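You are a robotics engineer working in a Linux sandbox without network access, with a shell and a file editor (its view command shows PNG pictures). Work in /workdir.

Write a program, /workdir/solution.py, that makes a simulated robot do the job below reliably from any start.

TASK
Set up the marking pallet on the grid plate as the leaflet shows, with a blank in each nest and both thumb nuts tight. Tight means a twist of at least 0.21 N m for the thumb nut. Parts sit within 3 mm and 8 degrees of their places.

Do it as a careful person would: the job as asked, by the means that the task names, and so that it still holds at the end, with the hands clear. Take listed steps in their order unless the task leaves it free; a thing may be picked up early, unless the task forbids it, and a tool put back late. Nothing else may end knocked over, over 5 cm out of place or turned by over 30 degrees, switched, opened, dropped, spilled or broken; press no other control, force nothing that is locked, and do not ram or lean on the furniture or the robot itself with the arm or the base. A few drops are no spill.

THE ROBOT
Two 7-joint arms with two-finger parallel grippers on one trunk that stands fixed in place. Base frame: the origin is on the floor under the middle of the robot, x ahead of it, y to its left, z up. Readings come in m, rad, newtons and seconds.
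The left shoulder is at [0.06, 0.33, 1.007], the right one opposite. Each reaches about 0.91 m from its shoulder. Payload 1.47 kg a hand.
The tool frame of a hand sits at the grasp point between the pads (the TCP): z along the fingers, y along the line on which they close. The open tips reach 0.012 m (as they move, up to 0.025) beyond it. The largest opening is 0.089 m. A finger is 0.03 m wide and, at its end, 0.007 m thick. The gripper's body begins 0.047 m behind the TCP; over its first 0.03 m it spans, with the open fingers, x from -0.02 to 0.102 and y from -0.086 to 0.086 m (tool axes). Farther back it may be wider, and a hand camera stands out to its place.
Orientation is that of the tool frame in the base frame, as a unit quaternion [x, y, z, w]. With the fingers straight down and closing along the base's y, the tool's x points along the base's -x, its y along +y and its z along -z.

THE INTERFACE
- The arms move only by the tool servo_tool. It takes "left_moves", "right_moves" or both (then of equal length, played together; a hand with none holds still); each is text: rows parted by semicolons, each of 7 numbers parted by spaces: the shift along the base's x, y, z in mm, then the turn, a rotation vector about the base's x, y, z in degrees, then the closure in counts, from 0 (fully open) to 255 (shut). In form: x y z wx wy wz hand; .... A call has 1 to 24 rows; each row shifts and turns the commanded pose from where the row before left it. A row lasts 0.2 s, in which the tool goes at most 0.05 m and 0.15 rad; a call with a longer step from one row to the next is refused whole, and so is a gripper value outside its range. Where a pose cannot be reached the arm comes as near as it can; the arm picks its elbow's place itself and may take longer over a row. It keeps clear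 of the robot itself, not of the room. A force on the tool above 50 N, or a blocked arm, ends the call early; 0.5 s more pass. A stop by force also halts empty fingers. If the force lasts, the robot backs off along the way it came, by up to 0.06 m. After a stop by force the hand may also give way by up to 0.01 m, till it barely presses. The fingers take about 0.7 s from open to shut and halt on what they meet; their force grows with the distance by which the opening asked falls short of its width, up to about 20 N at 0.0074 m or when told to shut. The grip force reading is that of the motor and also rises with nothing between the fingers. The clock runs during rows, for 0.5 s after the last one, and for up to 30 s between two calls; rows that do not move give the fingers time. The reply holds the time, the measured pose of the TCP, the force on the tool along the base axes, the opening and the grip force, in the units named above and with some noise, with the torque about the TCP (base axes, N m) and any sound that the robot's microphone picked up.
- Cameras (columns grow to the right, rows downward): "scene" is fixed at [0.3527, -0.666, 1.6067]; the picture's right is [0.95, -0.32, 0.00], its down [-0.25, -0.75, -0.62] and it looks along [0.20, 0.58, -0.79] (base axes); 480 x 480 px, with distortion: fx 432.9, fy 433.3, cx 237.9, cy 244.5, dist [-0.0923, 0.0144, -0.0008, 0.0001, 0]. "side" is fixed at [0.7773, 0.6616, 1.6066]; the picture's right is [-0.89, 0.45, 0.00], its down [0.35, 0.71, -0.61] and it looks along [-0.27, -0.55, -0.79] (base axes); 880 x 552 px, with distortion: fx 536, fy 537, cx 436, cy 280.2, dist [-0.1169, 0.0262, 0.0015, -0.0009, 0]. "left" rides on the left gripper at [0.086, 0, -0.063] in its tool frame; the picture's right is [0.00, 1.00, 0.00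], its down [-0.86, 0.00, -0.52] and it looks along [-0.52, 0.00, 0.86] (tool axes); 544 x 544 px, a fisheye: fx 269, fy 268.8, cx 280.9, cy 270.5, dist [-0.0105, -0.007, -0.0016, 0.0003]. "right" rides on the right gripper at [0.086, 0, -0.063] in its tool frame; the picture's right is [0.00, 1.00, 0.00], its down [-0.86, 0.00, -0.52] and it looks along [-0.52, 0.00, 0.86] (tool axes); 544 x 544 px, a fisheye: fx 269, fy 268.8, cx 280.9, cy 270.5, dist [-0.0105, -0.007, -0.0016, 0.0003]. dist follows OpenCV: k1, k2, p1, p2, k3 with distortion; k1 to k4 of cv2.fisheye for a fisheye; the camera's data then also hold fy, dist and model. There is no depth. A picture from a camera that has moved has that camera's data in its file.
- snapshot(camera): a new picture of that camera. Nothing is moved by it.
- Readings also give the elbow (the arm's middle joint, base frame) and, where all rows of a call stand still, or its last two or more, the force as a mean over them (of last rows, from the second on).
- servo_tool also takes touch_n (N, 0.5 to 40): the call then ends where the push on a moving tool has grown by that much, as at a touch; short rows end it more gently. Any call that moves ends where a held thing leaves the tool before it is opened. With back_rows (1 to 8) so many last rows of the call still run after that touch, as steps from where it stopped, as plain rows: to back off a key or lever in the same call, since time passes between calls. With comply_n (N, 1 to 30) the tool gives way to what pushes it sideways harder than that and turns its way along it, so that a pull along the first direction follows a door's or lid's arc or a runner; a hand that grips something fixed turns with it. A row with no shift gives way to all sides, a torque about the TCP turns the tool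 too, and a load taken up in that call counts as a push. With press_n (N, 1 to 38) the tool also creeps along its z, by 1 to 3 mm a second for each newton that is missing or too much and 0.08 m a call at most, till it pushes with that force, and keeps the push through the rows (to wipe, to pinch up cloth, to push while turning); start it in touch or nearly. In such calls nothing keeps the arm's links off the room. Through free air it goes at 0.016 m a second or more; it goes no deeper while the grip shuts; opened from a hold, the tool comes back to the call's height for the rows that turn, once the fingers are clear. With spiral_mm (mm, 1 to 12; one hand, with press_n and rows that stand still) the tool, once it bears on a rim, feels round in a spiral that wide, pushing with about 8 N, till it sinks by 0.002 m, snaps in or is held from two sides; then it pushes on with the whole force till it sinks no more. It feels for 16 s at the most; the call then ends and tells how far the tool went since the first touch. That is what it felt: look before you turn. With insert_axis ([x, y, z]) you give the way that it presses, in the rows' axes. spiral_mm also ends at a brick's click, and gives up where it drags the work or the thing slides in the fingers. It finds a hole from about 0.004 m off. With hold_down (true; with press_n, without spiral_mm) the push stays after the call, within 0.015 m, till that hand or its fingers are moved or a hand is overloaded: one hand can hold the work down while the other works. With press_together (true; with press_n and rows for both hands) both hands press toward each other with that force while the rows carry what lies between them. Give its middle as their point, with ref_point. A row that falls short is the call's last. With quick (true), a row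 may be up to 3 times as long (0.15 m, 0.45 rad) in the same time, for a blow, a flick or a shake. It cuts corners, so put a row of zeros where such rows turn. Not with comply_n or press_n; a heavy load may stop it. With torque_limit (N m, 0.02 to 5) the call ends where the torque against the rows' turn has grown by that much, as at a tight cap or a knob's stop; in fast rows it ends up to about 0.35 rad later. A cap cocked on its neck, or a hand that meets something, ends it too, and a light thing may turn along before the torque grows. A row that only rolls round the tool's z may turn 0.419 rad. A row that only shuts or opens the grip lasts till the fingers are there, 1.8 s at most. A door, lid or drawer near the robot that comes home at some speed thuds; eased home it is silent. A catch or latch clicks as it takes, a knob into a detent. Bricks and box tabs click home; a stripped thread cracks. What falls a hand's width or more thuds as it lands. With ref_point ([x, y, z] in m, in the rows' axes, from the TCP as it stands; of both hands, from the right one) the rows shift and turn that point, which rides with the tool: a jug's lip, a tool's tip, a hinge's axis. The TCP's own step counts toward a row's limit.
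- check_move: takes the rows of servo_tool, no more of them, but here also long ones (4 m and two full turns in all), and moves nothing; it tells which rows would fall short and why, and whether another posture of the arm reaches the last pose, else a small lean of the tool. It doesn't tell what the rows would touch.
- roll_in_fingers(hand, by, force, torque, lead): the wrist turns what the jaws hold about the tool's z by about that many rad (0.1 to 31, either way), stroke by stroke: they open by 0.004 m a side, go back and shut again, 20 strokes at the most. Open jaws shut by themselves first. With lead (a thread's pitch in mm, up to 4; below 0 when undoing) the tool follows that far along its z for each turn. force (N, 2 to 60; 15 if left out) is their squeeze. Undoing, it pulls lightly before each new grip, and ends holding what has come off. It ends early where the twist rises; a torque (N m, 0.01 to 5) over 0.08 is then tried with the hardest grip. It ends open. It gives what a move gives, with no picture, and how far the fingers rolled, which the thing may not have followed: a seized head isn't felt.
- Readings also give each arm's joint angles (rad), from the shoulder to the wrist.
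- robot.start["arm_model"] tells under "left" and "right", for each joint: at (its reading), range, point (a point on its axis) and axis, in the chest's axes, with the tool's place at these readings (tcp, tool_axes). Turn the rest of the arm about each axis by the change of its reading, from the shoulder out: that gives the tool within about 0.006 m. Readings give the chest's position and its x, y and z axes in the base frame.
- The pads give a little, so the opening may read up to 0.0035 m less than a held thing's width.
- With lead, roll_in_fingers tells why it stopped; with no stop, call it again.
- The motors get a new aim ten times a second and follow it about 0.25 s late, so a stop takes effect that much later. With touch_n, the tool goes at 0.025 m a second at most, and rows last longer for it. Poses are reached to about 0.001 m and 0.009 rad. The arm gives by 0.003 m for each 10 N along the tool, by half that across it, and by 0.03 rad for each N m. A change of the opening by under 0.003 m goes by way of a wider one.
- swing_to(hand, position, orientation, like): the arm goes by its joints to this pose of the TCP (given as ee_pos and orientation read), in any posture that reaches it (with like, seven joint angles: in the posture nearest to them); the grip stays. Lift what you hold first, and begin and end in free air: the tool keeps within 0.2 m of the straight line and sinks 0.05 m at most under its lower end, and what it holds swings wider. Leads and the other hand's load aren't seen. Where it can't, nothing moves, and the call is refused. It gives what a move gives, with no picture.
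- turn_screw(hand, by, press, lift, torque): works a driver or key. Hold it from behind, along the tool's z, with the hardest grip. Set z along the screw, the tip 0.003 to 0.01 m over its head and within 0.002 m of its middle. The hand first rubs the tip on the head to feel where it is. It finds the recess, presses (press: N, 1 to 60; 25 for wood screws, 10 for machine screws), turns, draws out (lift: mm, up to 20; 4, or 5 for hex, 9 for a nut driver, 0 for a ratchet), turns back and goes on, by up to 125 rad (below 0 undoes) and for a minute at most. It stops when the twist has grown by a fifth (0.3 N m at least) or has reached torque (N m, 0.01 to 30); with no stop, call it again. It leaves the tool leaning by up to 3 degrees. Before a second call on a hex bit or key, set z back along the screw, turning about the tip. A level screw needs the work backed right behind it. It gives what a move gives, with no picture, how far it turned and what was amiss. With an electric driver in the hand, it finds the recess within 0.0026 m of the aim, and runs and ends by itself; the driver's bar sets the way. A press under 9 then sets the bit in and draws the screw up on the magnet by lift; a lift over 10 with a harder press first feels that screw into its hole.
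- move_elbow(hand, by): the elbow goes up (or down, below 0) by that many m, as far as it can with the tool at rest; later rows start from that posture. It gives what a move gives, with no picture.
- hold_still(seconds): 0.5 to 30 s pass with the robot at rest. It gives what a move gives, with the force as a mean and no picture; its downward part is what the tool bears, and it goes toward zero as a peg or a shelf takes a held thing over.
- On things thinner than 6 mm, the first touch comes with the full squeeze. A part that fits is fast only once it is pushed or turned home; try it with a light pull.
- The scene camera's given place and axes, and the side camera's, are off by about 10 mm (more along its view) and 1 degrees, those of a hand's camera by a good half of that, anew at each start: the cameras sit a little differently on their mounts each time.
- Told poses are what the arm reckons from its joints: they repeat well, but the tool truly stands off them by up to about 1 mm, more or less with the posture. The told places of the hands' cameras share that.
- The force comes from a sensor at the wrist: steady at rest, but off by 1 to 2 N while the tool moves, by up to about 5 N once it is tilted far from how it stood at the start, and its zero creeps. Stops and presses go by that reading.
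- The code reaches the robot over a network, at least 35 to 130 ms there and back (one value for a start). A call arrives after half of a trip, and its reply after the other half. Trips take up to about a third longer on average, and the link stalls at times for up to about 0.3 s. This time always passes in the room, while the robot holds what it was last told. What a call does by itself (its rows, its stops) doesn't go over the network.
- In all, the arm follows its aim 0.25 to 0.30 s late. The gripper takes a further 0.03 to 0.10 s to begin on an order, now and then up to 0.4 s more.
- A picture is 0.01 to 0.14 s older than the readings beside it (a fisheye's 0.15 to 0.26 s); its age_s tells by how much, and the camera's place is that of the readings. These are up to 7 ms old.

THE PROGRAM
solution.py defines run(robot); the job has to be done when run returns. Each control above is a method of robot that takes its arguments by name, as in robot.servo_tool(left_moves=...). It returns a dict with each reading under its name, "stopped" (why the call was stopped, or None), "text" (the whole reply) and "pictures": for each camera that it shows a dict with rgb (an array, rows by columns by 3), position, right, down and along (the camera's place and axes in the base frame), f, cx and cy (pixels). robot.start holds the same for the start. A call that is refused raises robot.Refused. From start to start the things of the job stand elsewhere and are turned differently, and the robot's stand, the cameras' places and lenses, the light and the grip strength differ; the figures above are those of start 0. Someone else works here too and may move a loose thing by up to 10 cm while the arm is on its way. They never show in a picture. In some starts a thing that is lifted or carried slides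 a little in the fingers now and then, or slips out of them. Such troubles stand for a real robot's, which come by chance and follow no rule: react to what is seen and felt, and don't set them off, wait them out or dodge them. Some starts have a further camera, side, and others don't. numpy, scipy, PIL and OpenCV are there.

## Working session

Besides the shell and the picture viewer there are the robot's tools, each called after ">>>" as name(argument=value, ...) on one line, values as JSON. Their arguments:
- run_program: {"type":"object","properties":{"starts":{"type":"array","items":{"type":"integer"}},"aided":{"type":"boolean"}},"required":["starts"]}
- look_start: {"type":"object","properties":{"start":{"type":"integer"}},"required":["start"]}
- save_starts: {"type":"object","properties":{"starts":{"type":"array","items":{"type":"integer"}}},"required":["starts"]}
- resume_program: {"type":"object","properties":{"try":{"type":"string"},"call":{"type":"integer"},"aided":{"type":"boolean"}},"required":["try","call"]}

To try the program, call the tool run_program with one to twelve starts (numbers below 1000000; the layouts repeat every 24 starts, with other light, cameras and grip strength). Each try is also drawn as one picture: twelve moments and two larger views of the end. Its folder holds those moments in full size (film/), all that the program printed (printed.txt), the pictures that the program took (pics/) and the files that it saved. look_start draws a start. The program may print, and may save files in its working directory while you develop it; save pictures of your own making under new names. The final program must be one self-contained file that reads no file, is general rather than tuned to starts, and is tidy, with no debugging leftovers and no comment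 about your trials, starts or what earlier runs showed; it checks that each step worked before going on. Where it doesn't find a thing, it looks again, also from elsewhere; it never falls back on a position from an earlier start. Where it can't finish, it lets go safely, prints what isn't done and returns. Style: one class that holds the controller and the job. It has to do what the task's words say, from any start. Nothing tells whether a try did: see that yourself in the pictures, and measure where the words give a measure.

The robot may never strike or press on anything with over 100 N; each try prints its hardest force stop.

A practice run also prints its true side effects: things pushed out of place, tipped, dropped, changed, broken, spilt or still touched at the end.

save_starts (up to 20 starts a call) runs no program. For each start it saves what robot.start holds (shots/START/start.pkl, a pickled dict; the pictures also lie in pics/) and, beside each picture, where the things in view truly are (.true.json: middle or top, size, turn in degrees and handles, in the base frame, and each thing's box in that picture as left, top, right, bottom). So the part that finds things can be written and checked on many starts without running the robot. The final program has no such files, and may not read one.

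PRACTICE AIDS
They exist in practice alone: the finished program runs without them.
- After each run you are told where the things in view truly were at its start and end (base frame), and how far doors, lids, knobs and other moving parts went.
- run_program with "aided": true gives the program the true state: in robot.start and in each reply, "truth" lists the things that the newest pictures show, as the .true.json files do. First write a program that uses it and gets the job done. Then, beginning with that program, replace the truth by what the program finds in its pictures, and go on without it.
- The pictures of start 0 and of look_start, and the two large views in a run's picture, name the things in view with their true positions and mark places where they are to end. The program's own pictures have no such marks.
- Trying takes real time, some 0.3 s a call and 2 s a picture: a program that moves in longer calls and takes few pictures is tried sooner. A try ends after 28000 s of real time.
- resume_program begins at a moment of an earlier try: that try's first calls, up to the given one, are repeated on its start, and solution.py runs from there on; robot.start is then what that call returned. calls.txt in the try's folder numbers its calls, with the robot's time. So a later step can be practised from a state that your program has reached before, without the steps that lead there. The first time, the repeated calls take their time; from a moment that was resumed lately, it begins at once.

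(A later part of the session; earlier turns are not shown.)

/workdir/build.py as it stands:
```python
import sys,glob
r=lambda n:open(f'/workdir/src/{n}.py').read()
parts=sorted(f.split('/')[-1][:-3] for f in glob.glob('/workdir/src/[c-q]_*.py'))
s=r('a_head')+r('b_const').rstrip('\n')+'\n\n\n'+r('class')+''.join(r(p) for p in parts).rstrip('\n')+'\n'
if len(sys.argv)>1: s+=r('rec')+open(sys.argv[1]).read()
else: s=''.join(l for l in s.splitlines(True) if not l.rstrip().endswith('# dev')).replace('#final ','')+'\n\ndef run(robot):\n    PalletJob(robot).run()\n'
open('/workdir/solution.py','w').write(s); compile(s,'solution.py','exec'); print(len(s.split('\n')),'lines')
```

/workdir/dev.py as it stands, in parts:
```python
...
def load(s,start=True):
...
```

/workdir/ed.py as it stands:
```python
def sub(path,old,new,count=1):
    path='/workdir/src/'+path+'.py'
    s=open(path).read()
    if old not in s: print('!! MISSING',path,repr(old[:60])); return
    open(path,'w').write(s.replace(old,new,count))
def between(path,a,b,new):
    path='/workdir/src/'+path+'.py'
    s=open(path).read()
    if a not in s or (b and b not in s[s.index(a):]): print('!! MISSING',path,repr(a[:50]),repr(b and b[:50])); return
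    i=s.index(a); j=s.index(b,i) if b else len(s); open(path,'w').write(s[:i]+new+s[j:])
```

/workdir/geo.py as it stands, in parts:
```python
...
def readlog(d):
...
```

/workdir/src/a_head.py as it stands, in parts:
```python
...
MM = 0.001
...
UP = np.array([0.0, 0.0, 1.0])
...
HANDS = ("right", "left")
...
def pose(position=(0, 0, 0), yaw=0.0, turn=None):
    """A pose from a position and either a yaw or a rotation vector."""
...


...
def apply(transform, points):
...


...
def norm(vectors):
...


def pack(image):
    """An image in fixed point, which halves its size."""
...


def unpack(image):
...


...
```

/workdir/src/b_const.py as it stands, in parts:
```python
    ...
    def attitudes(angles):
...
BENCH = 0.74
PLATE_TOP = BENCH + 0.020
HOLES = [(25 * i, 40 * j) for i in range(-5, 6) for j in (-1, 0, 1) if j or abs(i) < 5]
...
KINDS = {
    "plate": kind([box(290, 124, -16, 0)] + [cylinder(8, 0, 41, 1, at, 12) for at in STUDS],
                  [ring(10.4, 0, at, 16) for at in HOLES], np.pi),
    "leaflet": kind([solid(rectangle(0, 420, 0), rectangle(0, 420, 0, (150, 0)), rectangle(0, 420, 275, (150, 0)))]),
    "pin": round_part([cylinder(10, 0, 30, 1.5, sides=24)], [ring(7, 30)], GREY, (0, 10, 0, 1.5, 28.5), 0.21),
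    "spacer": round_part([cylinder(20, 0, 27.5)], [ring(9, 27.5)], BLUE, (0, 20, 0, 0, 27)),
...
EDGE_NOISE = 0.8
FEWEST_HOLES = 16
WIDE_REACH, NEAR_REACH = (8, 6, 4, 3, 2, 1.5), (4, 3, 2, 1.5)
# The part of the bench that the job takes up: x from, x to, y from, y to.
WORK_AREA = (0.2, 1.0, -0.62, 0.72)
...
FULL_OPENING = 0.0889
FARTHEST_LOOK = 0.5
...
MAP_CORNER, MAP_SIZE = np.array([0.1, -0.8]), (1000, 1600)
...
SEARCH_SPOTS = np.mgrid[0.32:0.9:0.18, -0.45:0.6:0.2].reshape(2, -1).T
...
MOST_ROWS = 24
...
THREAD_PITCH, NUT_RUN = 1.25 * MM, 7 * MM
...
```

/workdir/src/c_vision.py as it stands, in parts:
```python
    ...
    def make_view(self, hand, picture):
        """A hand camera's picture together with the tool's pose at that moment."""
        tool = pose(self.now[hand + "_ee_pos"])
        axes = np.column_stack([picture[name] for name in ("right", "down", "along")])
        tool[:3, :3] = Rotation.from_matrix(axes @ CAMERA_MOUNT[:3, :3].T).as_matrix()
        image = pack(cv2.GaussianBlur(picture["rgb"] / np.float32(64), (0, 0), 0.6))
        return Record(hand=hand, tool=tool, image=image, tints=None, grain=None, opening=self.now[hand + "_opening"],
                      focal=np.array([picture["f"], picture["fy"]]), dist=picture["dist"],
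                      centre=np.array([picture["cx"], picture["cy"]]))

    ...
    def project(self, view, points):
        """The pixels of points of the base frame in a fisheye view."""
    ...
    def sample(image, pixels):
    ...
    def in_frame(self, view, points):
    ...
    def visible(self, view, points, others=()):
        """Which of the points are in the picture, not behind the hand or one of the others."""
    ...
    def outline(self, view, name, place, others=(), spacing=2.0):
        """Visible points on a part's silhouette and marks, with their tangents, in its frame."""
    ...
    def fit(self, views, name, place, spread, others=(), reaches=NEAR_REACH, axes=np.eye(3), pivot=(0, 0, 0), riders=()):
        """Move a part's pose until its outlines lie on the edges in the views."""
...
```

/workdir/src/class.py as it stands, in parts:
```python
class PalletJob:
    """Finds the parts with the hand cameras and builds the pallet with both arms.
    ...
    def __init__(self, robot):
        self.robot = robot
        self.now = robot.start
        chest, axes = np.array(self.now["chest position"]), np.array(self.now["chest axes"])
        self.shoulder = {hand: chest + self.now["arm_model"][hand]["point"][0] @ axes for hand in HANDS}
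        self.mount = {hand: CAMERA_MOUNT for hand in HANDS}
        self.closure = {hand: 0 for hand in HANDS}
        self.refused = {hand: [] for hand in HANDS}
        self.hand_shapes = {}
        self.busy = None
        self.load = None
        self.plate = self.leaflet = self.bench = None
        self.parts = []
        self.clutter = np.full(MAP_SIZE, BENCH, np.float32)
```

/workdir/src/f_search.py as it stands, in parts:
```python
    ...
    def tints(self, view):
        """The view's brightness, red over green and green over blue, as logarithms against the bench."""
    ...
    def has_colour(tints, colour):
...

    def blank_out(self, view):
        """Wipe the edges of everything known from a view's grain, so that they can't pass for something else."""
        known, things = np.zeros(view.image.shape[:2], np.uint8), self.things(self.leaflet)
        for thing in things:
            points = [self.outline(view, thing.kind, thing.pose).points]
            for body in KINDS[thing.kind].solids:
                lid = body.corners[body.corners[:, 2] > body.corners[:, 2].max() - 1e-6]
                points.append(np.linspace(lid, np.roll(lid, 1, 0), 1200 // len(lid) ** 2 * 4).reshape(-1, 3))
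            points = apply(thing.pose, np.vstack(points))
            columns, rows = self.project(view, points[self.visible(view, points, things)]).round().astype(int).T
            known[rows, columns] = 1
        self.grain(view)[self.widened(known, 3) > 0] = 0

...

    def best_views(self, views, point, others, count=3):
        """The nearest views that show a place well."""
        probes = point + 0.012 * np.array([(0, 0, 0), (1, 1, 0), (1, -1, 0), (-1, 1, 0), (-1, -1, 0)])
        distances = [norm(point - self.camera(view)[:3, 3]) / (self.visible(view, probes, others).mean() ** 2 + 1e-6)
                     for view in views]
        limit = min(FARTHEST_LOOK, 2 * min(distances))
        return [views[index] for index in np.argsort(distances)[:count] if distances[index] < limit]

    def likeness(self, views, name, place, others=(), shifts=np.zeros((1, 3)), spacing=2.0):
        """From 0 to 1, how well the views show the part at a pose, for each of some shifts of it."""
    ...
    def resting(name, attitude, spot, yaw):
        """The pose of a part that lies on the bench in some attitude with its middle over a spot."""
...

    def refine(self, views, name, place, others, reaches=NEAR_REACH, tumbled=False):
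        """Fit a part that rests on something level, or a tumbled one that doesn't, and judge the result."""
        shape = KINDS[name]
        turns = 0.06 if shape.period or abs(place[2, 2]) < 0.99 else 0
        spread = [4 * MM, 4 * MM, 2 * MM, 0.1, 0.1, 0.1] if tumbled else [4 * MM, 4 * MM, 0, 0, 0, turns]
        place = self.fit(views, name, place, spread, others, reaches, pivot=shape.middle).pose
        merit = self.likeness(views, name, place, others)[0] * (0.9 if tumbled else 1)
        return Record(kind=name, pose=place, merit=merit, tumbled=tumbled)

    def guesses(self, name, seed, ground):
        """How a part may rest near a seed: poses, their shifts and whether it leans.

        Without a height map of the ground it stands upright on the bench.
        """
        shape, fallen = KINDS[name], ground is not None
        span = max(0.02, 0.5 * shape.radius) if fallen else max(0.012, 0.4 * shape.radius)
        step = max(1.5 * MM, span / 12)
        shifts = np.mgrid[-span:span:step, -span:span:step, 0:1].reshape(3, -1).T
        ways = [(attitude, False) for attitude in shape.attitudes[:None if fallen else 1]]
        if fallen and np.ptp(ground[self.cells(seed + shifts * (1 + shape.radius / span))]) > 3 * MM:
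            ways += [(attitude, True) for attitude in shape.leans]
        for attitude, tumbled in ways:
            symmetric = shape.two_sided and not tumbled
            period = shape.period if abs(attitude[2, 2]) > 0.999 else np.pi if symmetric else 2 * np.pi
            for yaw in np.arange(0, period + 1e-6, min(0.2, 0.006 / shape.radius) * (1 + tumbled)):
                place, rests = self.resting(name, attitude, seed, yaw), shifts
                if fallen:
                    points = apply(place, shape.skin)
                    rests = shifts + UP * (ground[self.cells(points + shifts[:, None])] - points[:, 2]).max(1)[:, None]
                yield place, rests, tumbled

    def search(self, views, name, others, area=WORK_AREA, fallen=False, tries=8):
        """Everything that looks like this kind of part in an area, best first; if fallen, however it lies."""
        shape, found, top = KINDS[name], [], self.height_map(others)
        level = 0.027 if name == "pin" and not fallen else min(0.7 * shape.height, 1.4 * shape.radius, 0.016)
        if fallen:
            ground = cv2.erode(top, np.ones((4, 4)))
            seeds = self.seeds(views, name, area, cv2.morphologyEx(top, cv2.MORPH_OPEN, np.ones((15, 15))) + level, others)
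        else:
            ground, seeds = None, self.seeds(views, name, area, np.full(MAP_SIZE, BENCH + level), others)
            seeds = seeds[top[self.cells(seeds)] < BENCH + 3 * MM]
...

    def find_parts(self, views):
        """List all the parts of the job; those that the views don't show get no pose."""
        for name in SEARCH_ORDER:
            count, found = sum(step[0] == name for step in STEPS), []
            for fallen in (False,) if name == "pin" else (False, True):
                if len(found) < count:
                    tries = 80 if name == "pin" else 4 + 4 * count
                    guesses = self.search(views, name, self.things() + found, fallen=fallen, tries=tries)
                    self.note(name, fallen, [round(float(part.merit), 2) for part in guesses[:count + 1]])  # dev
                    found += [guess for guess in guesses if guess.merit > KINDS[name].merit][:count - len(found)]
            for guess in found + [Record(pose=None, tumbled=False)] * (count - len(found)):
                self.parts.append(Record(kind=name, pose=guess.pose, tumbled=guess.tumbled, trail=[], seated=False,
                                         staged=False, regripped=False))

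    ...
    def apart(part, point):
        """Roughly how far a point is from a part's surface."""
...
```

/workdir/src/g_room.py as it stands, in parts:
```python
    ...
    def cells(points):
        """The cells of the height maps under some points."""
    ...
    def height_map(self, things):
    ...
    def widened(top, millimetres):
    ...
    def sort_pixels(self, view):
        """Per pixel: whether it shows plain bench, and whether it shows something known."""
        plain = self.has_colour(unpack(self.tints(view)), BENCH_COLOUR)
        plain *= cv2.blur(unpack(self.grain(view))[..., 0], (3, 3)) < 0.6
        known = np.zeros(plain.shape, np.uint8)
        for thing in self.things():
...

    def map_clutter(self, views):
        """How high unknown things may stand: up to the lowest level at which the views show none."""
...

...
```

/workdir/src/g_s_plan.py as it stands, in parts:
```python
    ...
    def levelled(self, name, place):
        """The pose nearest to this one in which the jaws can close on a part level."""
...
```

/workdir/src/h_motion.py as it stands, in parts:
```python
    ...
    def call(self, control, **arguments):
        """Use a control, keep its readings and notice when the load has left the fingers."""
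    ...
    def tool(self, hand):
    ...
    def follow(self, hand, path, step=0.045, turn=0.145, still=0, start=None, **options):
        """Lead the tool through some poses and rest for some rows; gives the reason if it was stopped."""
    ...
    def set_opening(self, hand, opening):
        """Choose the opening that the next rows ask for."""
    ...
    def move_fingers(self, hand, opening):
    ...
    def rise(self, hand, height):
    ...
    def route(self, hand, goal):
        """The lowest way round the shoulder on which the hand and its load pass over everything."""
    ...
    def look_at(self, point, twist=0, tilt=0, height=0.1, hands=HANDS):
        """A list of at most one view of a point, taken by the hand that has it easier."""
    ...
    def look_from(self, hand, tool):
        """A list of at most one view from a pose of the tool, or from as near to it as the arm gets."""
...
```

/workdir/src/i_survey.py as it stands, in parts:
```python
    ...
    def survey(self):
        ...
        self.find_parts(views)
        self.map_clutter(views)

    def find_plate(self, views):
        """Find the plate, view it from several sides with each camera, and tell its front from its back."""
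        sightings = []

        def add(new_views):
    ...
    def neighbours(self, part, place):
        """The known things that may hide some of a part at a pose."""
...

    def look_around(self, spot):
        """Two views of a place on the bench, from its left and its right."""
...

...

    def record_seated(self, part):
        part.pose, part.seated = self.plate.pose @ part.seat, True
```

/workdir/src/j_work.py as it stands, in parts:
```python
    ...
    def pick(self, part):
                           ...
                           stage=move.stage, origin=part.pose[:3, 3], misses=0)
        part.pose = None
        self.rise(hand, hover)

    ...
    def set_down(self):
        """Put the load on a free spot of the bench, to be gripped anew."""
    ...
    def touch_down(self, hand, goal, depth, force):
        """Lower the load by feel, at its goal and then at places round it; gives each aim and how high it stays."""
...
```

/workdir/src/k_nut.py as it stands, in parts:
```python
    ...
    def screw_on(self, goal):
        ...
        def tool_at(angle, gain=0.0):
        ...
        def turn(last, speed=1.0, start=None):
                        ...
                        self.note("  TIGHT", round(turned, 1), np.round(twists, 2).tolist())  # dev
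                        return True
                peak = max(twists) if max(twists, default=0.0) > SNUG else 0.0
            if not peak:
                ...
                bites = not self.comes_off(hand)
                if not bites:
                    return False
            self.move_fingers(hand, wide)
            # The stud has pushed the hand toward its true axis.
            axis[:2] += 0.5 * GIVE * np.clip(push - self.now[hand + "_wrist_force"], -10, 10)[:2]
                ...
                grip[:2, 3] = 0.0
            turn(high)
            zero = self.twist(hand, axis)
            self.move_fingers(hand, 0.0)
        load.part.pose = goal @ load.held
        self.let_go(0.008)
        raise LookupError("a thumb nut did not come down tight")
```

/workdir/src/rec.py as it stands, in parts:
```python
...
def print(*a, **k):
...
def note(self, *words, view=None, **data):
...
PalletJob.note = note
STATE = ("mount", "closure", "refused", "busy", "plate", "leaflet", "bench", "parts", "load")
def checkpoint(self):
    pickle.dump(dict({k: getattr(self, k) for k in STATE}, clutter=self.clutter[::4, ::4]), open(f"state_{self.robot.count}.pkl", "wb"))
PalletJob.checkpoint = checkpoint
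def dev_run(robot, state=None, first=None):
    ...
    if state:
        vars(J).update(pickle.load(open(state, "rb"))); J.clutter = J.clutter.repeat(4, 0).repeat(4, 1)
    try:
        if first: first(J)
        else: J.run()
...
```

```bash
cd /workdir; cp -r src src_bak2; cat > e1.py <<'E'
from ed import *
sub('c_vision','tints=None, grain=None, opening','tints=None, grain=None, news=None,\n                      opening')
between('f_search','    def blank_out(self, view):','    def best_views(','''    def known_edges(self, view):
        """Per pixel: whether an edge of something known runs there."""
        known, things = np.zeros(view.image.shape[:2], np.uint8), self.things(self.leaflet)
        for thing in things:
            points = [self.outline(view, thing.kind, thing.pose).points]
            for body in KINDS[thing.kind].solids:
                lid = body.corners[body.corners[:, 2] > body.corners[:, 2].max() - 1e-6]
                points.append(np.linspace(lid, np.roll(lid, 1, 0), 1200 // len(lid) ** 2 * 4).reshape(-1, 3))
            points = apply(thing.pose, np.vstack(points))
            columns, rows = self.project(view, points[self.visible(view, points, things)]).round().astype(int).T
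            known[rows, columns] = 1
        return self.widened(known, 3) > 0

    def blank_out(self, views):
        """Wipe the edges of everything known from the views' grain, so that they can't pass for something else."""
        for view in views:
            self.grain(view)[self.known_edges(view)] = 0
        return views

    def covered(self, view, things, margin):
        """Per pixel: whether one of these things is there, or within a margin of so many pixels."""
        mask = np.zeros(view.image.shape[:2], np.uint8)
        for thing in things:
            for body in KINDS[thing.kind].solids:
                corners = body.corners[::1 + len(body.corners) // 24]
                points = apply(thing.pose, np.linspace(corners[:, None], corners[None], 5).reshape(-1, 3))
                pixels = self.project(view, points[self.in_frame(view, points)])
                if len(pixels):
                    cv2.fillConvexPoly(mask, cv2.convexHull(pixels.astype(np.int32)), 1)
        return self.widened(mask, margin) > 0

    def compare(self, view, old):
        """Per pixel, from 0 to 1: how plainly a view shows something that an old one from the same place did not."""
        camera, pixels = self.camera(view), np.indices(view.image.shape[1::-1]).T
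        flat = (pixels - view.centre) / view.focal
        rays = np.dstack([flat * np.sinc(norm(flat) / np.pi)[..., None], np.cos(norm(flat))]) @ camera[:3, :3].T
        points = camera[:3, 3] + rays * (camera[2, 3] - PLATE_TOP) / np.maximum(-rays[..., 2:], 0.3)
        before = self.sample(self.tints(old), pixels + self.project(old, points) - self.project(view, points))
        moved = [(first, part) for first, part in self.first_places if first.pose is not part.pose]
        bared = self.covered(view, [first for first, _ in moved], 8)
        before[bared] = cv2.medianBlur(before, 5)[bared] * 0
        now = unpack(self.tints(view))
        shade = cv2.medianBlur(np.uint8(np.clip((now - before) * 400, -100, 100) + 128), 61) / np.float32(400) - 0.32
        low, high = (bound(before, np.ones((3, 3))) + shade for bound in (cv2.erode, cv2.dilate))
        change = norm(np.maximum(np.maximum(now - high, low - now), 0) * (1, 2, 2))
        news = np.clip(change / PLAIN_CHANGE - 0.5, 0, 1)
        news[self.known_edges(view)] *= UNSURE
        news[self.covered(view, [part for _, part in moved if part.pose is not None], 4)] = UNSURE
        return pack(news)

    def novelty(self, views, part):
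        """From 0 to 1, how new the picture is where a part is supposed to lie; UNSURE if no view tells."""
        points = apply(part.pose, KINDS[part.kind].skin)
        total, weights = UNSURE, 1.0
        for view in views:
            seen = points[self.visible(view, points, self.things(part))]
            weight = len(seen) / len(points) / norm(points[0] - self.camera(view)[:3, 3]) ** 2
            total += weight * self.sample(view.news, self.project(view, seen)).sum() / max(len(seen), 1)
            weights += weight
        return total / weights

    def appeal(self, view, name):
        """Per pixel: how much it looks like this kind of part."""
        appeal = self.has_colour(unpack(self.tints(view)), KINDS[name].colour)
        if view.news is not None:
            return unpack(view.news) * (1 if name == "pin" else 0.15 + 0.85 * appeal)
        if name == "pin":
            grain = cv2.GaussianBlur(unpack(self.grain(view)), (0, 0), 3)
            appeal = cv2.erode(appeal, np.ones((5, 5))) * (grain[..., 0] - norm(grain[..., 1:]))
            appeal *= np.clip(1 - cv2.GaussianBlur(grain[..., 0], (0, 0), 12), 0, 1)
        return appeal

    def seeds(self, views, name, others, area=WORK_AREA, fallen=False):
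        """Places where all views show something like this kind of part, and how plainly, best first."""
        shape, top = KINDS[name], self.height_map(others)
        level = 0.027 if name == "pin" and not fallen else min(0.7 * shape.height, 1.4 * shape.radius, 0.016)
        ground = cv2.morphologyEx(top, cv2.MORPH_OPEN, np.ones((15, 15))) if fallen else np.full(MAP_SIZE, BENCH)
        cell = min(4 * MM, shape.radius / 2)
        grid = np.mgrid[area[0]:area[1]:cell, area[2]:area[3]:cell]
        spots = grid.reshape(2, -1).T
        floors, ceilings = ground[self.cells(spots)], self.clutter[self.cells(spots)]
        layers = np.array([np.column_stack([spots, level + np.maximum(floors, np.minimum(ceilings, BENCH + lift))])
                           for lift in ((0, 0.012, 0.024) if fallen else (0,))])
        total, weights = np.zeros(layers.shape[:2]), np.full(layers.shape[:2], 1e-3)
        for view in views:
            distance = norm(layers - self.camera(view)[:3, 3])
            seen = distance < FARTHEST_LOOK
            seen[1:] &= layers[1:, :, 2] > layers[:-1, :, 2]
            seen[seen] = self.visible(view, layers[seen], others)
            appeal = self.sample(cv2.blur(self.appeal(view, name), (3, 3)), self.project(view, layers[seen]))
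            total[seen] += appeal / distance[seen] ** 2
            weights[seen] += 1 / distance[seen] ** 2
        appeal, size = (total / weights).max(0).reshape(grid[0].shape), max(0.5 * shape.radius, 4 * MM) / cell
        appeal = ndimage.gaussian_filter(appeal, size) - 0.7 * ndimage.gaussian_filter(appeal, 3 * size)
        peaks = np.flatnonzero((appeal == ndimage.maximum_filter(appeal, int(2 * size) + 3)) & (appeal > 0.02))
        if not fallen:
            peaks = peaks[top[self.cells(spots[peaks])] < BENCH + 3 * MM]
        peaks = peaks[np.argsort(-appeal.flat[peaks])]
        return layers[(total / weights).argmax(0)[peaks], peaks], appeal.flat[peaks]

''')
sub('f_search','before[bared] = cv2.medianBlur(before, 5)[bared] * 0','before[bared] = 0')
between('f_search','    def refine(self','    def find_parts(','''    def refine(self, views, name, place, others, reaches=NEAR_REACH, tumbled=False):
        """Fit a part that rests on something level, or a tumbled one that doesn't, and judge the result."""
        shape = KINDS[name]
        turns = 0.06 if shape.period or abs(place[2, 2]) < 0.99 else 0
        unknown_height = len(views) > 1 and self.clutter[self.cells(apply(place, shape.corners))].max() > BENCH + MM
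        spread = [4 * MM, 4 * MM, 3 * MM * (tumbled or unknown_height), *([0.1] * 3 if tumbled else [0, 0, turns])]
        place = self.fit(views, name, place, spread, others, reaches, pivot=shape.middle).pose
        place = pose(UP * max(BENCH - apply(place, shape.corners)[:, 2].min(), 0)) @ place
        merit = self.likeness(views, name, place, others)[0] * (0.9 if tumbled else 1)
        return Record(kind=name, pose=place, merit=merit, tumbled=tumbled)

    def guesses(self, name, seed, ground):
        """How a part may rest near a seed: poses, their shifts and whether it leans.

        Without a height map of the ground it stands upright on the bench.
        """
        shape, fallen = KINDS[name], ground is not None
        span = max(0.02, 0.5 * shape.radius) if fallen else max(0.012, 0.4 * shape.radius)
        step = max(1.5 * MM, span / 12)
        shifts = np.mgrid[-span:span:step, -span:span:step, 0:1].reshape(3, -1).T
        around = self.cells(seed + shifts * (1 + shape.radius / span))
        unknown = min(self.clutter[self.cells(seed + shifts / 2)].max() - BENCH, 0.035)
        ways = [(attitude, False) for attitude in shape.attitudes[:None if fallen else 1]]
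        if fallen and np.ptp(ground[around]) + unknown > 3 * MM:
            ways += [(attitude, True) for attitude in shape.leans]
        for attitude, tumbled in ways:
            symmetric = shape.two_sided and not tumbled
            period = shape.period if abs(attitude[2, 2]) > 0.999 else np.pi if symmetric else 2 * np.pi
            for yaw in np.arange(0, period + 1e-6, min(0.2, 0.006 / shape.radius) * (1 + tumbled)):
                place, rests = self.resting(name, attitude, seed, yaw), shifts
                if fallen:
                    points = apply(place, shape.skin)
                    heights = (ground[self.cells(points + shifts[:, None])] - points[:, 2]).max(1)
                    lifts = np.arange(0, unknown * (not tumbled) + MM, max(5 * MM, shape.radius / 5))
                    rests = np.vstack([shifts + UP * np.maximum(heights, lift)[:, None] for lift in lifts])
                high = UP * np.percentile(rests[:, 2], 75)
                yield pose(high) @ place, rests - high, tumbled

    def search(self, views, name, others, seeds, fallen=False):
        """What looks like this kind of part near some seeds, best first; if fallen, however it lies."""
        shape, found = KINDS[name], []
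        ground = cv2.erode(self.height_map(others), np.ones((4, 4))) if fallen else None
        for seed in seeds:
            near = [part for part in others if self.apart(part, seed) < 0.1 + shape.radius]
            chosen, ranked = self.best_views(views, seed, near), []
            for place, shifts, tumbled in self.guesses(name, seed, ground):
                merits = self.likeness(chosen[:2], name, place, (), shifts, 4.0)
                ranked.append((merits.max(), pose(shifts[merits.argmax()]) @ place, tumbled))
            ranked.sort(key=lambda guess: -guess[0])
            best = [guess for guess in ranked if not guess[2]][:3] + [guess for guess in ranked if guess[2]][:4]
            parts = [self.refine(chosen, name, place, near, tumbled=tumbled) for merit, place, tumbled in best if merit > 0.08]
            found += sorted(parts, key=lambda part: -part.merit)[:1]
        found.sort(key=lambda part: -part.merit)
        return [part for index, part in enumerate(found)
                if all(self.apart(rival, apply(part.pose, shape.middle)) > 2 * MM for rival in found[:index])]

''')
sub('f_search','merits = self.likeness(chosen[:2], name, place, (), shifts, 4.0)','merits = self.likeness(chosen[:2], name, place, () if fallen else near, shifts, 4.0)')
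sub('f_search','''                    tries = 80 if name == "pin" else 4 + 4 * count
                    guesses = self.search(views, name, self.things() + found, fallen=fallen, tries=tries)
''','''                    others = self.things() + found
                    seeds, _ = self.seeds(views, name, others, fallen=fallen)
                    guesses = self.search(views, name, others, seeds[:80 if name == "pin" else 4 + 4 * count], fallen)
''')
between('g_room','        known = np.zeros(plain.shape, np.uint8)','    def map_clutter','''        return pack(np.dstack([plain, self.covered(view, self.things(), 7)]))

''')
sub('b_const','FEWEST_HOLES = 16','''FEWEST_HOLES = 16
# The change in a pixel's tints that is plain to see, and what counts for it where it can't be told.
PLAIN_CHANGE, UNSURE = 0.12, 0.3''')
sub('class','        self.parts = []\n','        self.parts, self.first_places, self.first_views = [], [], []\n')
sub('i_survey','''        self.map_clutter(views)
''','''        self.map_clutter(views)
        self.first_places = [(Record(kind=part.kind, pose=part.pose), part) for part in self.things(self.plate, self.leaflet)]
        self.first_views = views[len(HANDS):]
        for view in views:
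            view.tints = view.grain = None
''')
between('i_survey','    def look_around(self','    def record_seated','''    def look_around(self, spot, height=0.13):
        """Two views of a place on the bench, from its left and its right."""
        return [view for twist in (-40, 40) for view in self.look_at((*spot[:2], BENCH), twist, height=height)]

    def look_again(self, old):
        """A list of at most one view from where an old one was taken, with a map of what is new in it."""
        self.set_opening(old.hand, old.opening)
        views = [view for view in self.look_from(old.hand, old.tool) if norm((view.tool - old.tool)[:3, 3]) < 5 * MM]
        for view in views:
            view.news = self.compare(view, old)
            self.note("  again", self.first_views.index(old) if False else [old is v for v in self.first_views].index(True), (view.tool - old.tool)[:3, 3] / MM)  # dev
        return self.blank_out(views)

    def changed_places(self, part, watched):
        """Places where something new looks like a missing part; the views taken for that are added to a list."""
        trail = np.linspace(*([*part.trail[end], PLATE_TOP + 0.01] for end in (0, -1)), 8)
        left, tried, seen = list(self.first_views), [], np.ones(len(trail))

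        def showing(view):
            return self.visible(view, trail) * (0.2 / norm(trail - self.camera(view)[:3, 3])) ** 2

        while left:
            for _ in range(min(3, len(left))):
                old = left.pop(int(np.argmax([(showing(view) / seen ** 2).sum() + 0.1 * (view.hand == self.busy)
                                              + min([norm((view.tool - other.tool)[:3, 3]) for other in watched] + [0.3])
                                              * len(watched) for view in left])))
                seen += showing(old)
                watched += self.look_again(old)
            seeds, appeals = self.seeds(watched, part.kind, self.things(), fallen=True)
            self.note("  seeds", (seeds[:5] / MM).round().tolist(), appeals[:5].round(2).tolist())  # dev
            fresh = [seed for seed, appeal in zip(seeds, appeals) if appeal > (0.07 if left else 0.03)
                     and all(norm((seed - place)[:2]) > 0.015 for place in tried)]
            for seed in fresh[:2 if left else 6]:
                tried.append(seed)
                yield seed

    def candidates(self, part, views, spot, seeds):
        """Where some views may show a missing part near a spot, however it lies, likeliest first."""
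        name, shape, others = part.kind, KINDS[part.kind], self.things()
        found = [guess for guess in self.search(views, name, others, seeds, True)
                 if self.apart(self.plate, apply(guess.pose, shape.middle)) > 2 * MM]
        sockets = [part.seat, part.seat @ pose(UP * NUT_RUN)][:1 + (name == "nut")]
        sockets += [pose((x * MM, y * MM, part.seat[2, 3])) for x, y in HOLES if name in ("pin", "target")]
        found += [Record(kind=name, pose=place, merit=self.likeness(views, name, place, others)[0], tumbled=False)
                  for place in self.plate.pose @ np.array(sockets) if norm(place[:2, 3] - spot[:2]) < 0.1]
        found.sort(key=lambda guess: norm(guess.pose[:2, 3] - spot[:2]) * shape.merit - guess.merit)
        distinct = []
        for guess in found:
            middle = apply(guess.pose, shape.middle)
            if guess.merit > 0.5 * shape.merit and all(self.apart(other, middle) > 2 * MM for other in others[1:] + distinct):
                distinct.append(guess)
        return distinct

    def confirm(self, guess, views, watched):
        """A guess as it comes out with a close look added to the views, rated also by how new it is there."""
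        middle, others = apply(guess.pose, KINDS[guess.kind].middle), self.neighbours(guess, guess.pose)
        views = self.blank_out(self.look_at(middle, height=0.07)) + self.best_views(views, middle, others)
        found = self.refine(views, guess.kind, guess.pose, others, WIDE_REACH[1:], guess.tumbled)
        self.note("  candidate", apply(found.pose, KINDS[guess.kind].middle) / MM, "up", found.pose[2, 2].round(2), guess.tumbled, round(guess.merit, 2), round(found.merit, 2), "new", round(self.novelty(watched, found), 2), view=views[0], kind=guess.kind, place=found.pose)  # dev
        found.merit *= np.interp(self.novelty(watched, found), (0, UNSURE, 2 * UNSURE), (0.5, 1, 1.5))
        return found

    def sightings(self, part):
        """Close looks at whatever may be a missing part: where the bench has changed, and then all over it."""
        part.trail = part.trail or [self.plate.pose[:2, 3]]
        watched = []
        for seed in self.changed_places(part, watched):
            views = self.blank_out(self.look_around(seed, 0.11))
            seeds, _ = self.seeds(views, part.kind, self.things(), np.repeat(seed[:2], 2) + 0.06 * np.array([-1, 1] * 2), True)
            for guess in self.candidates(part, views, seed, [seed, *seeds[:1]])[:2]:
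                yield self.confirm(guess, views, watched)
        spots = list(np.linspace(part.trail[0], part.trail[-1], int(norm(part.trail[-1] - part.trail[0]) / 0.12) + 1))
        for spot in spots + sorted(SEARCH_SPOTS, key=lambda spot: norm(spot - spots[0])):
            views = self.blank_out(self.look_around(spot))
            seeds, _ = self.seeds(views, part.kind, self.things(), np.repeat(spot, 2) + 0.16 * np.array([-1, 1] * 2), True)
            for guess in self.candidates(part, views, spot, seeds[:20 if part.kind == "pin" else 4])[:3]:
                if guess.merit > 0.8 * KINDS[part.kind].merit and self.novelty(watched, guess) > UNSURE / 3:
                    yield self.confirm(guess, views, watched)

    def find_again(self, part):
        """Look for a missing part until a close look shows it."""
        for found in self.sightings(part):
            if found.merit > KINDS[part.kind].merit + 0.06:
                part.pose, part.tumbled, part.staged = self.levelled(part.kind, found.pose), found.tumbled, False
                return
        raise LookupError("it was not found")

''')
sub('i_survey','self.first_views.index(old) if False else ','')
# nut
sub('k_nut','''                if not bites:
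                    return False
''','''                if not bites:
                    return False
                self.load = None
''')
sub('k_nut','''            turn(high)
''','''            turn(high)
            if norm((self.tool(hand) - tool_at(high))[:3, 3]) > MM:
                self.follow(hand, [tool_at(high)], still=2)
''')
sub('k_nut','''                        return True
''','''                        self.load = load
                        return True
''')
sub('k_nut','''        load.part.pose = goal @ load.held
''','''        self.load, load.part.pose = load, goal @ load.held
''')
sub('rec','"parts", "load")','"parts", "load", "first_places")')
sub('rec','''    pickle.dump(dict({k''','''    if not os.path.exists("first.pkl"): pickle.dump([Record(**dict(vars(v), tints=None, grain=None)) for v in self.first_views], open("first.pkl", "wb"))
    pickle.dump(dict({k''')
sub('rec','''J.clutter.repeat(4, 0).repeat(4, 1)
''','''J.clutter.repeat(4, 0).repeat(4, 1)
        J.first_views = pickle.load(open(os.path.dirname(state) + "/first.pkl", "rb"))
''')
E
python e1.py; cat t22.py; df -h /workdir | tail -1; du -sh runs
```

```text
from tr import *
import time
def survey_views(d):
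    if '007_' in d:
        s=int(d.split('start')[1]); J,V=world(s); J.parts=[]; return J,V
    J,T=traces(d); t0=float([l for l in open(d+'/notes.txt') if '== call' in l][0].split()[0])
    V=[v for v in views_of(d,J) if v.t<t0+.6]; J.now=readlog(d)[0][2]; V=[J.make_view(h,J.now['pictures'][h]) for h in HANDS]+V
    J.plate,J.leaflet,J.parts=T[0].things[0],T[0].things[1],[]
    return J,V
if __name__=='__main__':
  for a in sys.argv[1:]:
    d=glob.glob('runs/'+a)[0]; s=int(d.split('start')[1]); J,V=survey_views(d); N=[]; J.note=lambda *a:N.append(a); t=time.time()
    J.find_parts(V); TT=parts_of(s%24); bad=[]
    for x in J.parts:
        e=[norm(x.pose[:2,3]-q.pose[:2,3]) if x.pose is not None else 9 for q in TT if q.kind==x.kind]
        if e and min(e)>.003: bad.append((x.kind,round(min(e)/MM),None if x.pose is None else (x.pose[:2,3]/MM).round().tolist()))
    print(s,f'{time.time()-t:.0f}s',[n for n in N if n[1] or n[0] in('pin','mask')],bad,flush=True)
/dev/vda        252G  4.3G   77G   6% /
2.4G	runs
```

```bash
cd /workdir; cat > e2.py <<'E'
from ed import *
sub('i_survey','''        part.trail = part.trail or [self.plate.pose[:2, 3]]
        watched = []
        for seed in self.changed_places(part, watched):
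''','''        watched = []
        for seed in self.changed_places(part, watched) if part.trail else ():
''')
sub('i_survey','''        spots = list(np.linspace(part.trail[0], part.trail[-1], int(norm(part.trail[-1] - part.trail[0]) / 0.12) + 1))
''','''        # A part that was never held may have stood somewhere else from the start.
        watched, trail = watched * part.handled, part.trail or [self.plate.pose[:2, 3]]
        spots = list(np.linspace(trail[0], trail[-1], int(norm(trail[-1] - trail[0]) / 0.12) + 1))
''')
sub('f_search','staged=False, regripped=False','handled=False, staged=False, regripped=False')
sub('j_work','''        part.pose = None
        self.rise(hand, hover)''','''        part.pose, part.handled = None, True
        self.rise(hand, hover)''')
E
python e2.py; cat > x/drop.py <<'E'


CHANCE, LAST, KINDS_TO_DROP = 1.0, 2, None
def run(robot):
    rng = np.random.default_rng(int(robot.start["pictures"]["left"]["rgb"].sum()))
    plain_travel, plain_install, plain_screw, plain_find = PalletJob.travel, PalletJob.install, PalletJob.screw_on, PalletJob.find_again
    def travel(self, hand, goal, beyond=()):
        load = self.load
        if load and load.hand == hand and getattr(load.part, "doomed", False):
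            load.part.doomed = False
            rows = self.rows(hand, self.route(hand, goal), 0.045, 0.145)[:MOST_ROWS] + [np.zeros(6)]
            rows = rows[:MOST_ROWS]; k = int(rng.integers(0, len(rows)))
            wide = int(255 * (1 - (load.width + 0.008) / FULL_OPENING))
            text = "; ".join(" ".join(f"{v:.3f}" for v in row) + f" {wide if i >= k - 2 else 255}" for i, row in enumerate(rows))
            self.note("DROP", load.part.kind, k, len(rows))
            self.call("servo_tool", **{hand + "_moves": text})
            self.move_fingers(hand, 0.0)
        return plain_travel(self, hand, goal, beyond)
    def install(self, part):
        number = [p is part for p in self.parts].index(True)
        if number >= LAST: raise LookupError("end of test")
        part.doomed = rng.random() < CHANCE and (KINDS_TO_DROP is None or any(k in part.kind for k in KINDS_TO_DROP))
        try: plain_install(self, part)
        except LookupError as e:
            print("FAILED", part.kind, e)
            if self.load: self.set_down()
            if "nest" in part.kind or part.kind == "mask": raise
    def find_again(self, part):
        pictures = self.call("snapshot", camera="scene")
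        names = {"pin": "locating pin", "target": "camera target", "round blank": "cylinder cap", "oblong blank": "spool cover", "hexagon blank": "gland blank", "mask": "marking mask"}
        known = [t.pose[:2, 3] for t in self.things() if t.kind == part.kind]
        self.note("TRUTH", [t["centre"] for t in pictures.get("truth", []) if t["name"] == names.get(part.kind, part.kind) and all(norm(k - t["centre"][:2]) > .006 for k in known)], "trail", np.array(part.trail) / MM)
        pickle.dump({k: getattr(self, k) for k in STATE}, open(f"lost_{self.now['time_s']:.0f}.pkl", "wb"))
        plain_find(self, part)
    def screw_on(self, goal):
        left = next(self.touch_down(self.load.hand, goal, NUT_RUN, 3))[1]
        return left < NUT_RUN + 3 * MM
    PalletJob.travel, PalletJob.install, PalletJob.find_again, PalletJob.screw_on = travel, install, find_again, screw_on
    dev_run(robot)
E
python build.py x/drop.py; python t22.py 020_start121 020_start122 020_start131; python - <<'E'
import sys; sys.path.insert(0,'/workdir')
from geo import *
L=readlog(glob.glob('/workdir/runs/00*')[0]); print([k for k in L[0][2]][:40])
import json; print(open(glob.glob('/workdir/shots/1/pics/*scene*true.json')[0]).read()[:500])
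E
```

```text
1828 lines
121 19s [('mask', False, [0.65]), ('pin', False, [0.49, 0.48, 0.45, 0.44, 0.43, 0.39, 0.21])] []
122 28s [('mask', False, [0.75]), ('target', True, [0.55, 0.39, 0.19]), ('pin', False, [0.47, 0.45, 0.41, 0.39, 0.38, 0.37, 0.2])] []
131 20s [('mask', False, [0.67]), ('pin', False, [0.54, 0.51, 0.45, 0.36, 0.34, 0.27, 0.17])] [('pin', 6, [911.0, -179.0])]
['stopped', 'text', 'time_s', 'left_ee_pos', 'left_orientation', 'left_wrist_force', 'left_wrist_torque', 'left_opening', 'left_grip_force', 'left_joint angles', 'left_elbow', 'right_ee_pos', 'right_orientation', 'right_wrist_force', 'right_wrist_torque', 'right_opening', 'right_grip_force', 'right_joint angles', 'right_elbow', 'chest position', 'chest axes', 'pictures', 'arm_model']
{"time_s": 0.0, "things": [{"name": "grid plate", "centre": [0.612, 0.112, 0.771], "size": [0.29, 0.124, 0.061], "yaw": 85.0, "tilt": 0, "foot_top_z": [0.74, 0.801], "box": [208, 218, 324, 310]}, {"name": "locating pin", "centre": [0.625, -0.129, 0.755], "size": [0.01, 0.01, 0.03], "yaw": 151.0, "tilt": 0, "foot_top_z": [0.74, 0.77], "box": [309, 204, 314, 214]}, {"name": "locating pin", "centre": [0.507, -0.04, 0.755], "size": [0.01, 0.01, 0.03], "yaw": -16.0, "tilt": 0, "foot_top_z": [0.74, 0.
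```

>>> run_program(starts=[1,19,11], aided=true)

```text
start 1: the program ran to its end; ended at 258 s after 148 calls; force stops 0; side effects: none; picture: runs/021_start1/film.png
truly, at the start (base frame, m): grid plate middle [0.612, 0.112, 0.771], turned 85.0 degrees; locating pin middle [0.625, -0.129, 0.755], turned 151.0 degrees; locating pin middle [0.507, -0.04, 0.755], turned -16.0 degrees; locating pin middle [0.463, -0.077, 0.755], turned -24.0 degrees; locating pin middle [0.769, -0.127, 0.755], turned -47.0 degrees; locating pin middle [0.632, -0.283, 0.755], turned -37.0 degrees; locating pin middle [0.434, -0.209, 0.755], turned 69.0 degrees; camera target middle [0.495, -0.276, 0.753], turned 45.0 degrees; camera target middle [0.708, -0.161, 0.753], turned -36.0 degrees; round nest middle [0.756, 0.429, 0.747], turned -107.0 degrees; cylinder cap middle [0.635, 0.441, 0.75], turned 48.0 degrees; oblong nest middle [0.835, 0.537, 0.747], turned -115.0 degrees; spool cover middle [0.469, 0.425, 0.75], turned 52.0 degrees; hexagon nest middle [0.609, 0.353, 0.747], turned 66.0 degrees; gland blank middle [0.559, 0.45, 0.75], turned -46.0 degrees; marking mask middle [0.465, 0.227, 0.749], turned 97.0 degrees
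truly, at the end (base frame, m): grid plate middle [0.612, 0.112, 0.771], turned 85.0 degrees; locating pin middle [0.625, -0.129, 0.755], turned 151.0 degrees; locating pin middle [0.534, 0.03, 0.745], turned -6.0 degrees; locating pin middle [0.566, 0.041, 0.761], turned -53.0 degrees; locating pin middle [0.769, -0.127, 0.755], turned -47.0 degrees; locating pin middle [0.632, -0.283, 0.755], turned -37.0 degrees; locating pin middle [0.434, -0.209, 0.755], turned 69.0 degrees; camera target middle [0.495, -0.276, 0.753], turned 45.0 degrees; camera target middle [0.708, -0.161, 0.753], turned -36.0 degrees; round nest middle [0.756, 0.429, 0.747], turned -107.0 degrees; cylinder cap middle [0.635, 0.441, 0.75], turned 48.0 degrees; oblong nest middle [0.835, 0.537, 0.747], turned -115.0 degrees; spool cover middle [0.469, 0.425, 0.75], turned 52.0 degrees; hexagon nest middle [0.609, 0.353, 0.747], turned 66.0 degrees; gland blank middle [0.559, 0.45, 0.75], turned -46.0 degrees; marking mask middle [0.465, 0.227, 0.749], turned 97.0 degrees
Not done: pin, pin, pin, pin, pin, spacer, spacer, target, target, round nest, oblong nest, hexagon nest, round blank, oblong blank, hexagon blank, mask, nut, nut

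start 19: the program ran to its end; ended at 283 s after 165 calls; force stops 0; side effects: none; picture: runs/021_start19/film.png
truly, at the start (base frame, m): grid plate middle [0.512, 0.063, 0.771], turned 10.0 degrees; locating pin middle [0.567, -0.096, 0.755], turned 89.0 degrees; locating pin middle [0.694, -0.039, 0.755], turned -30.0 degrees; locating pin middle [0.518, -0.132, 0.755], turned -161.0 degrees; locating pin middle [0.566, -0.194, 0.755], turned -133.0 degrees; locating pin middle [0.409, -0.334, 0.755], turned 175.0 degrees; locating pin middle [0.689, -0.003, 0.755], turned 131.0 degrees; camera target middle [0.768, -0.092, 0.753], turned -84.0 degrees; camera target middle [0.557, -0.244, 0.753], turned -164.0 degrees; round nest middle [0.556, 0.375, 0.747], turned 96.0 degrees; cylinder cap middle [0.471, 0.208, 0.75], turned 89.0 degrees; oblong nest middle [0.699, 0.495, 0.747], turned 3.0 degrees; spool cover middle [0.702, 0.373, 0.75], turned -176.0 degrees; hexagon nest middle [0.568, 0.259, 0.747], turned 69.0 degrees; gland blank middle [0.581, 0.475, 0.75], turned 60.0 degrees; marking mask middle [0.406, 0.327, 0.749], turned 93.0 degrees
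truly, at the end (base frame, m): grid plate middle [0.512, 0.063, 0.771], turned 10.0 degrees; locating pin middle [0.43, 0.09, 0.761], turned 111.0 degrees; locating pin middle [0.694, -0.039, 0.755], turned -30.0 degrees; locating pin middle [0.445, 0.011, 0.761], turned 90.0 degrees; locating pin middle [0.566, -0.194, 0.755], turned -133.0 degrees; locating pin middle [0.409, -0.334, 0.755], turned 175.0 degrees; locating pin middle [0.689, -0.003, 0.755], turned 131.0 degrees; camera target middle [0.768, -0.092, 0.753], turned -84.0 degrees; camera target middle [0.557, -0.244, 0.753], turned -164.0 degrees; round nest middle [0.556, 0.375, 0.747], turned 96.0 degrees; cylinder cap middle [0.471, 0.208, 0.75], turned 89.0 degrees; oblong nest middle [0.699, 0.495, 0.747], turned 3.0 degrees; spool cover middle [0.702, 0.373, 0.75], turned -176.0 degrees; hexagon nest middle [0.568, 0.259, 0.747], turned 69.0 degrees; gland blank middle [0.581, 0.475, 0.75], turned 60.0 degrees; marking mask middle [0.406, 0.327, 0.749], turned 93.0 degrees
Not done: pin, pin, pin, pin, spacer, spacer, target, target, round nest, oblong nest, hexagon nest, round blank, oblong blank, hexagon blank, mask, nut, nut

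start 11: the program ran to its end; ended at 838 s after 555 calls; force stops 0; side effects: none; picture: runs/021_start11/film.png
truly, at the start (base frame, m): grid plate middle [0.672, 0.127, 0.771], turned -89.0 degrees; locating pin middle [0.55, -0.37, 0.755], turned -95.0 degrees; locating pin middle [0.814, 0.032, 0.755], turned -125.0 degrees; locating pin middle [0.916, -0.176, 0.755], turned 99.0 degrees; locating pin middle [0.657, -0.345, 0.755], turned 55.0 degrees; locating pin middle [0.561, -0.033, 0.755], turned 24.0 degrees; locating pin middle [0.734, -0.294, 0.755], turned -99.0 degrees; camera target middle [0.696, -0.132, 0.753], turned 178.0 degrees; camera target middle [0.607, -0.362, 0.753], turned 137.0 degrees; round nest middle [0.508, 0.373, 0.747], turned -161.0 degrees; cylinder cap middle [0.872, 0.368, 0.75], turned 51.0 degrees; oblong nest middle [0.693, 0.487, 0.747], turned -106.0 degrees; spool cover middle [0.593, 0.448, 0.75], turned -4.0 degrees; hexagon nest middle [0.85, 0.473, 0.747], turned -47.0 degrees; gland blank middle [0.742, 0.362, 0.75], turned 35.0 degrees; marking mask middle [0.546, 0.15, 0.749], turned -88.0 degrees
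truly, at the end (base frame, m): grid plate middle [0.673, 0.127, 0.771], turned -89.0 degrees; locating pin middle [0.55, -0.37, 0.755], turned -95.0 degrees; locating pin middle [0.559, -0.054, 0.745], turned -120.0 degrees; locating pin middle [0.916, -0.176, 0.755], turned 99.0 degrees; locating pin middle [0.657, -0.345, 0.755], turned 55.0 degrees; locating pin middle [0.631, 0.201, 0.761], turned 137.0 degrees; locating pin middle [0.734, -0.294, 0.755], turned -99.0 degrees; camera target middle [0.696, -0.132, 0.753], turned 178.0 degrees; camera target middle [0.607, -0.362, 0.753], turned 137.0 degrees; round nest middle [0.508, 0.373, 0.747], turned -161.0 degrees; cylinder cap middle [0.872, 0.368, 0.75], turned 51.0 degrees; oblong nest middle [0.693, 0.487, 0.747], turned -106.0 degrees; spool cover middle [0.593, 0.448, 0.75], turned -4.0 degrees; hexagon nest middle [0.85, 0.473, 0.747], turned -47.0 degrees; gland blank middle [0.742, 0.362, 0.75], turned 35.0 degrees; marking mask middle [0.546, 0.15, 0.749], turned -88.0 degrees
Not done: pin, pin, pin, pin, pin, spacer, spacer, target, target, round nest, oblong nest, hexagon nest, round blank, oblong blank, hexagon blank, mask, nut, nut
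```

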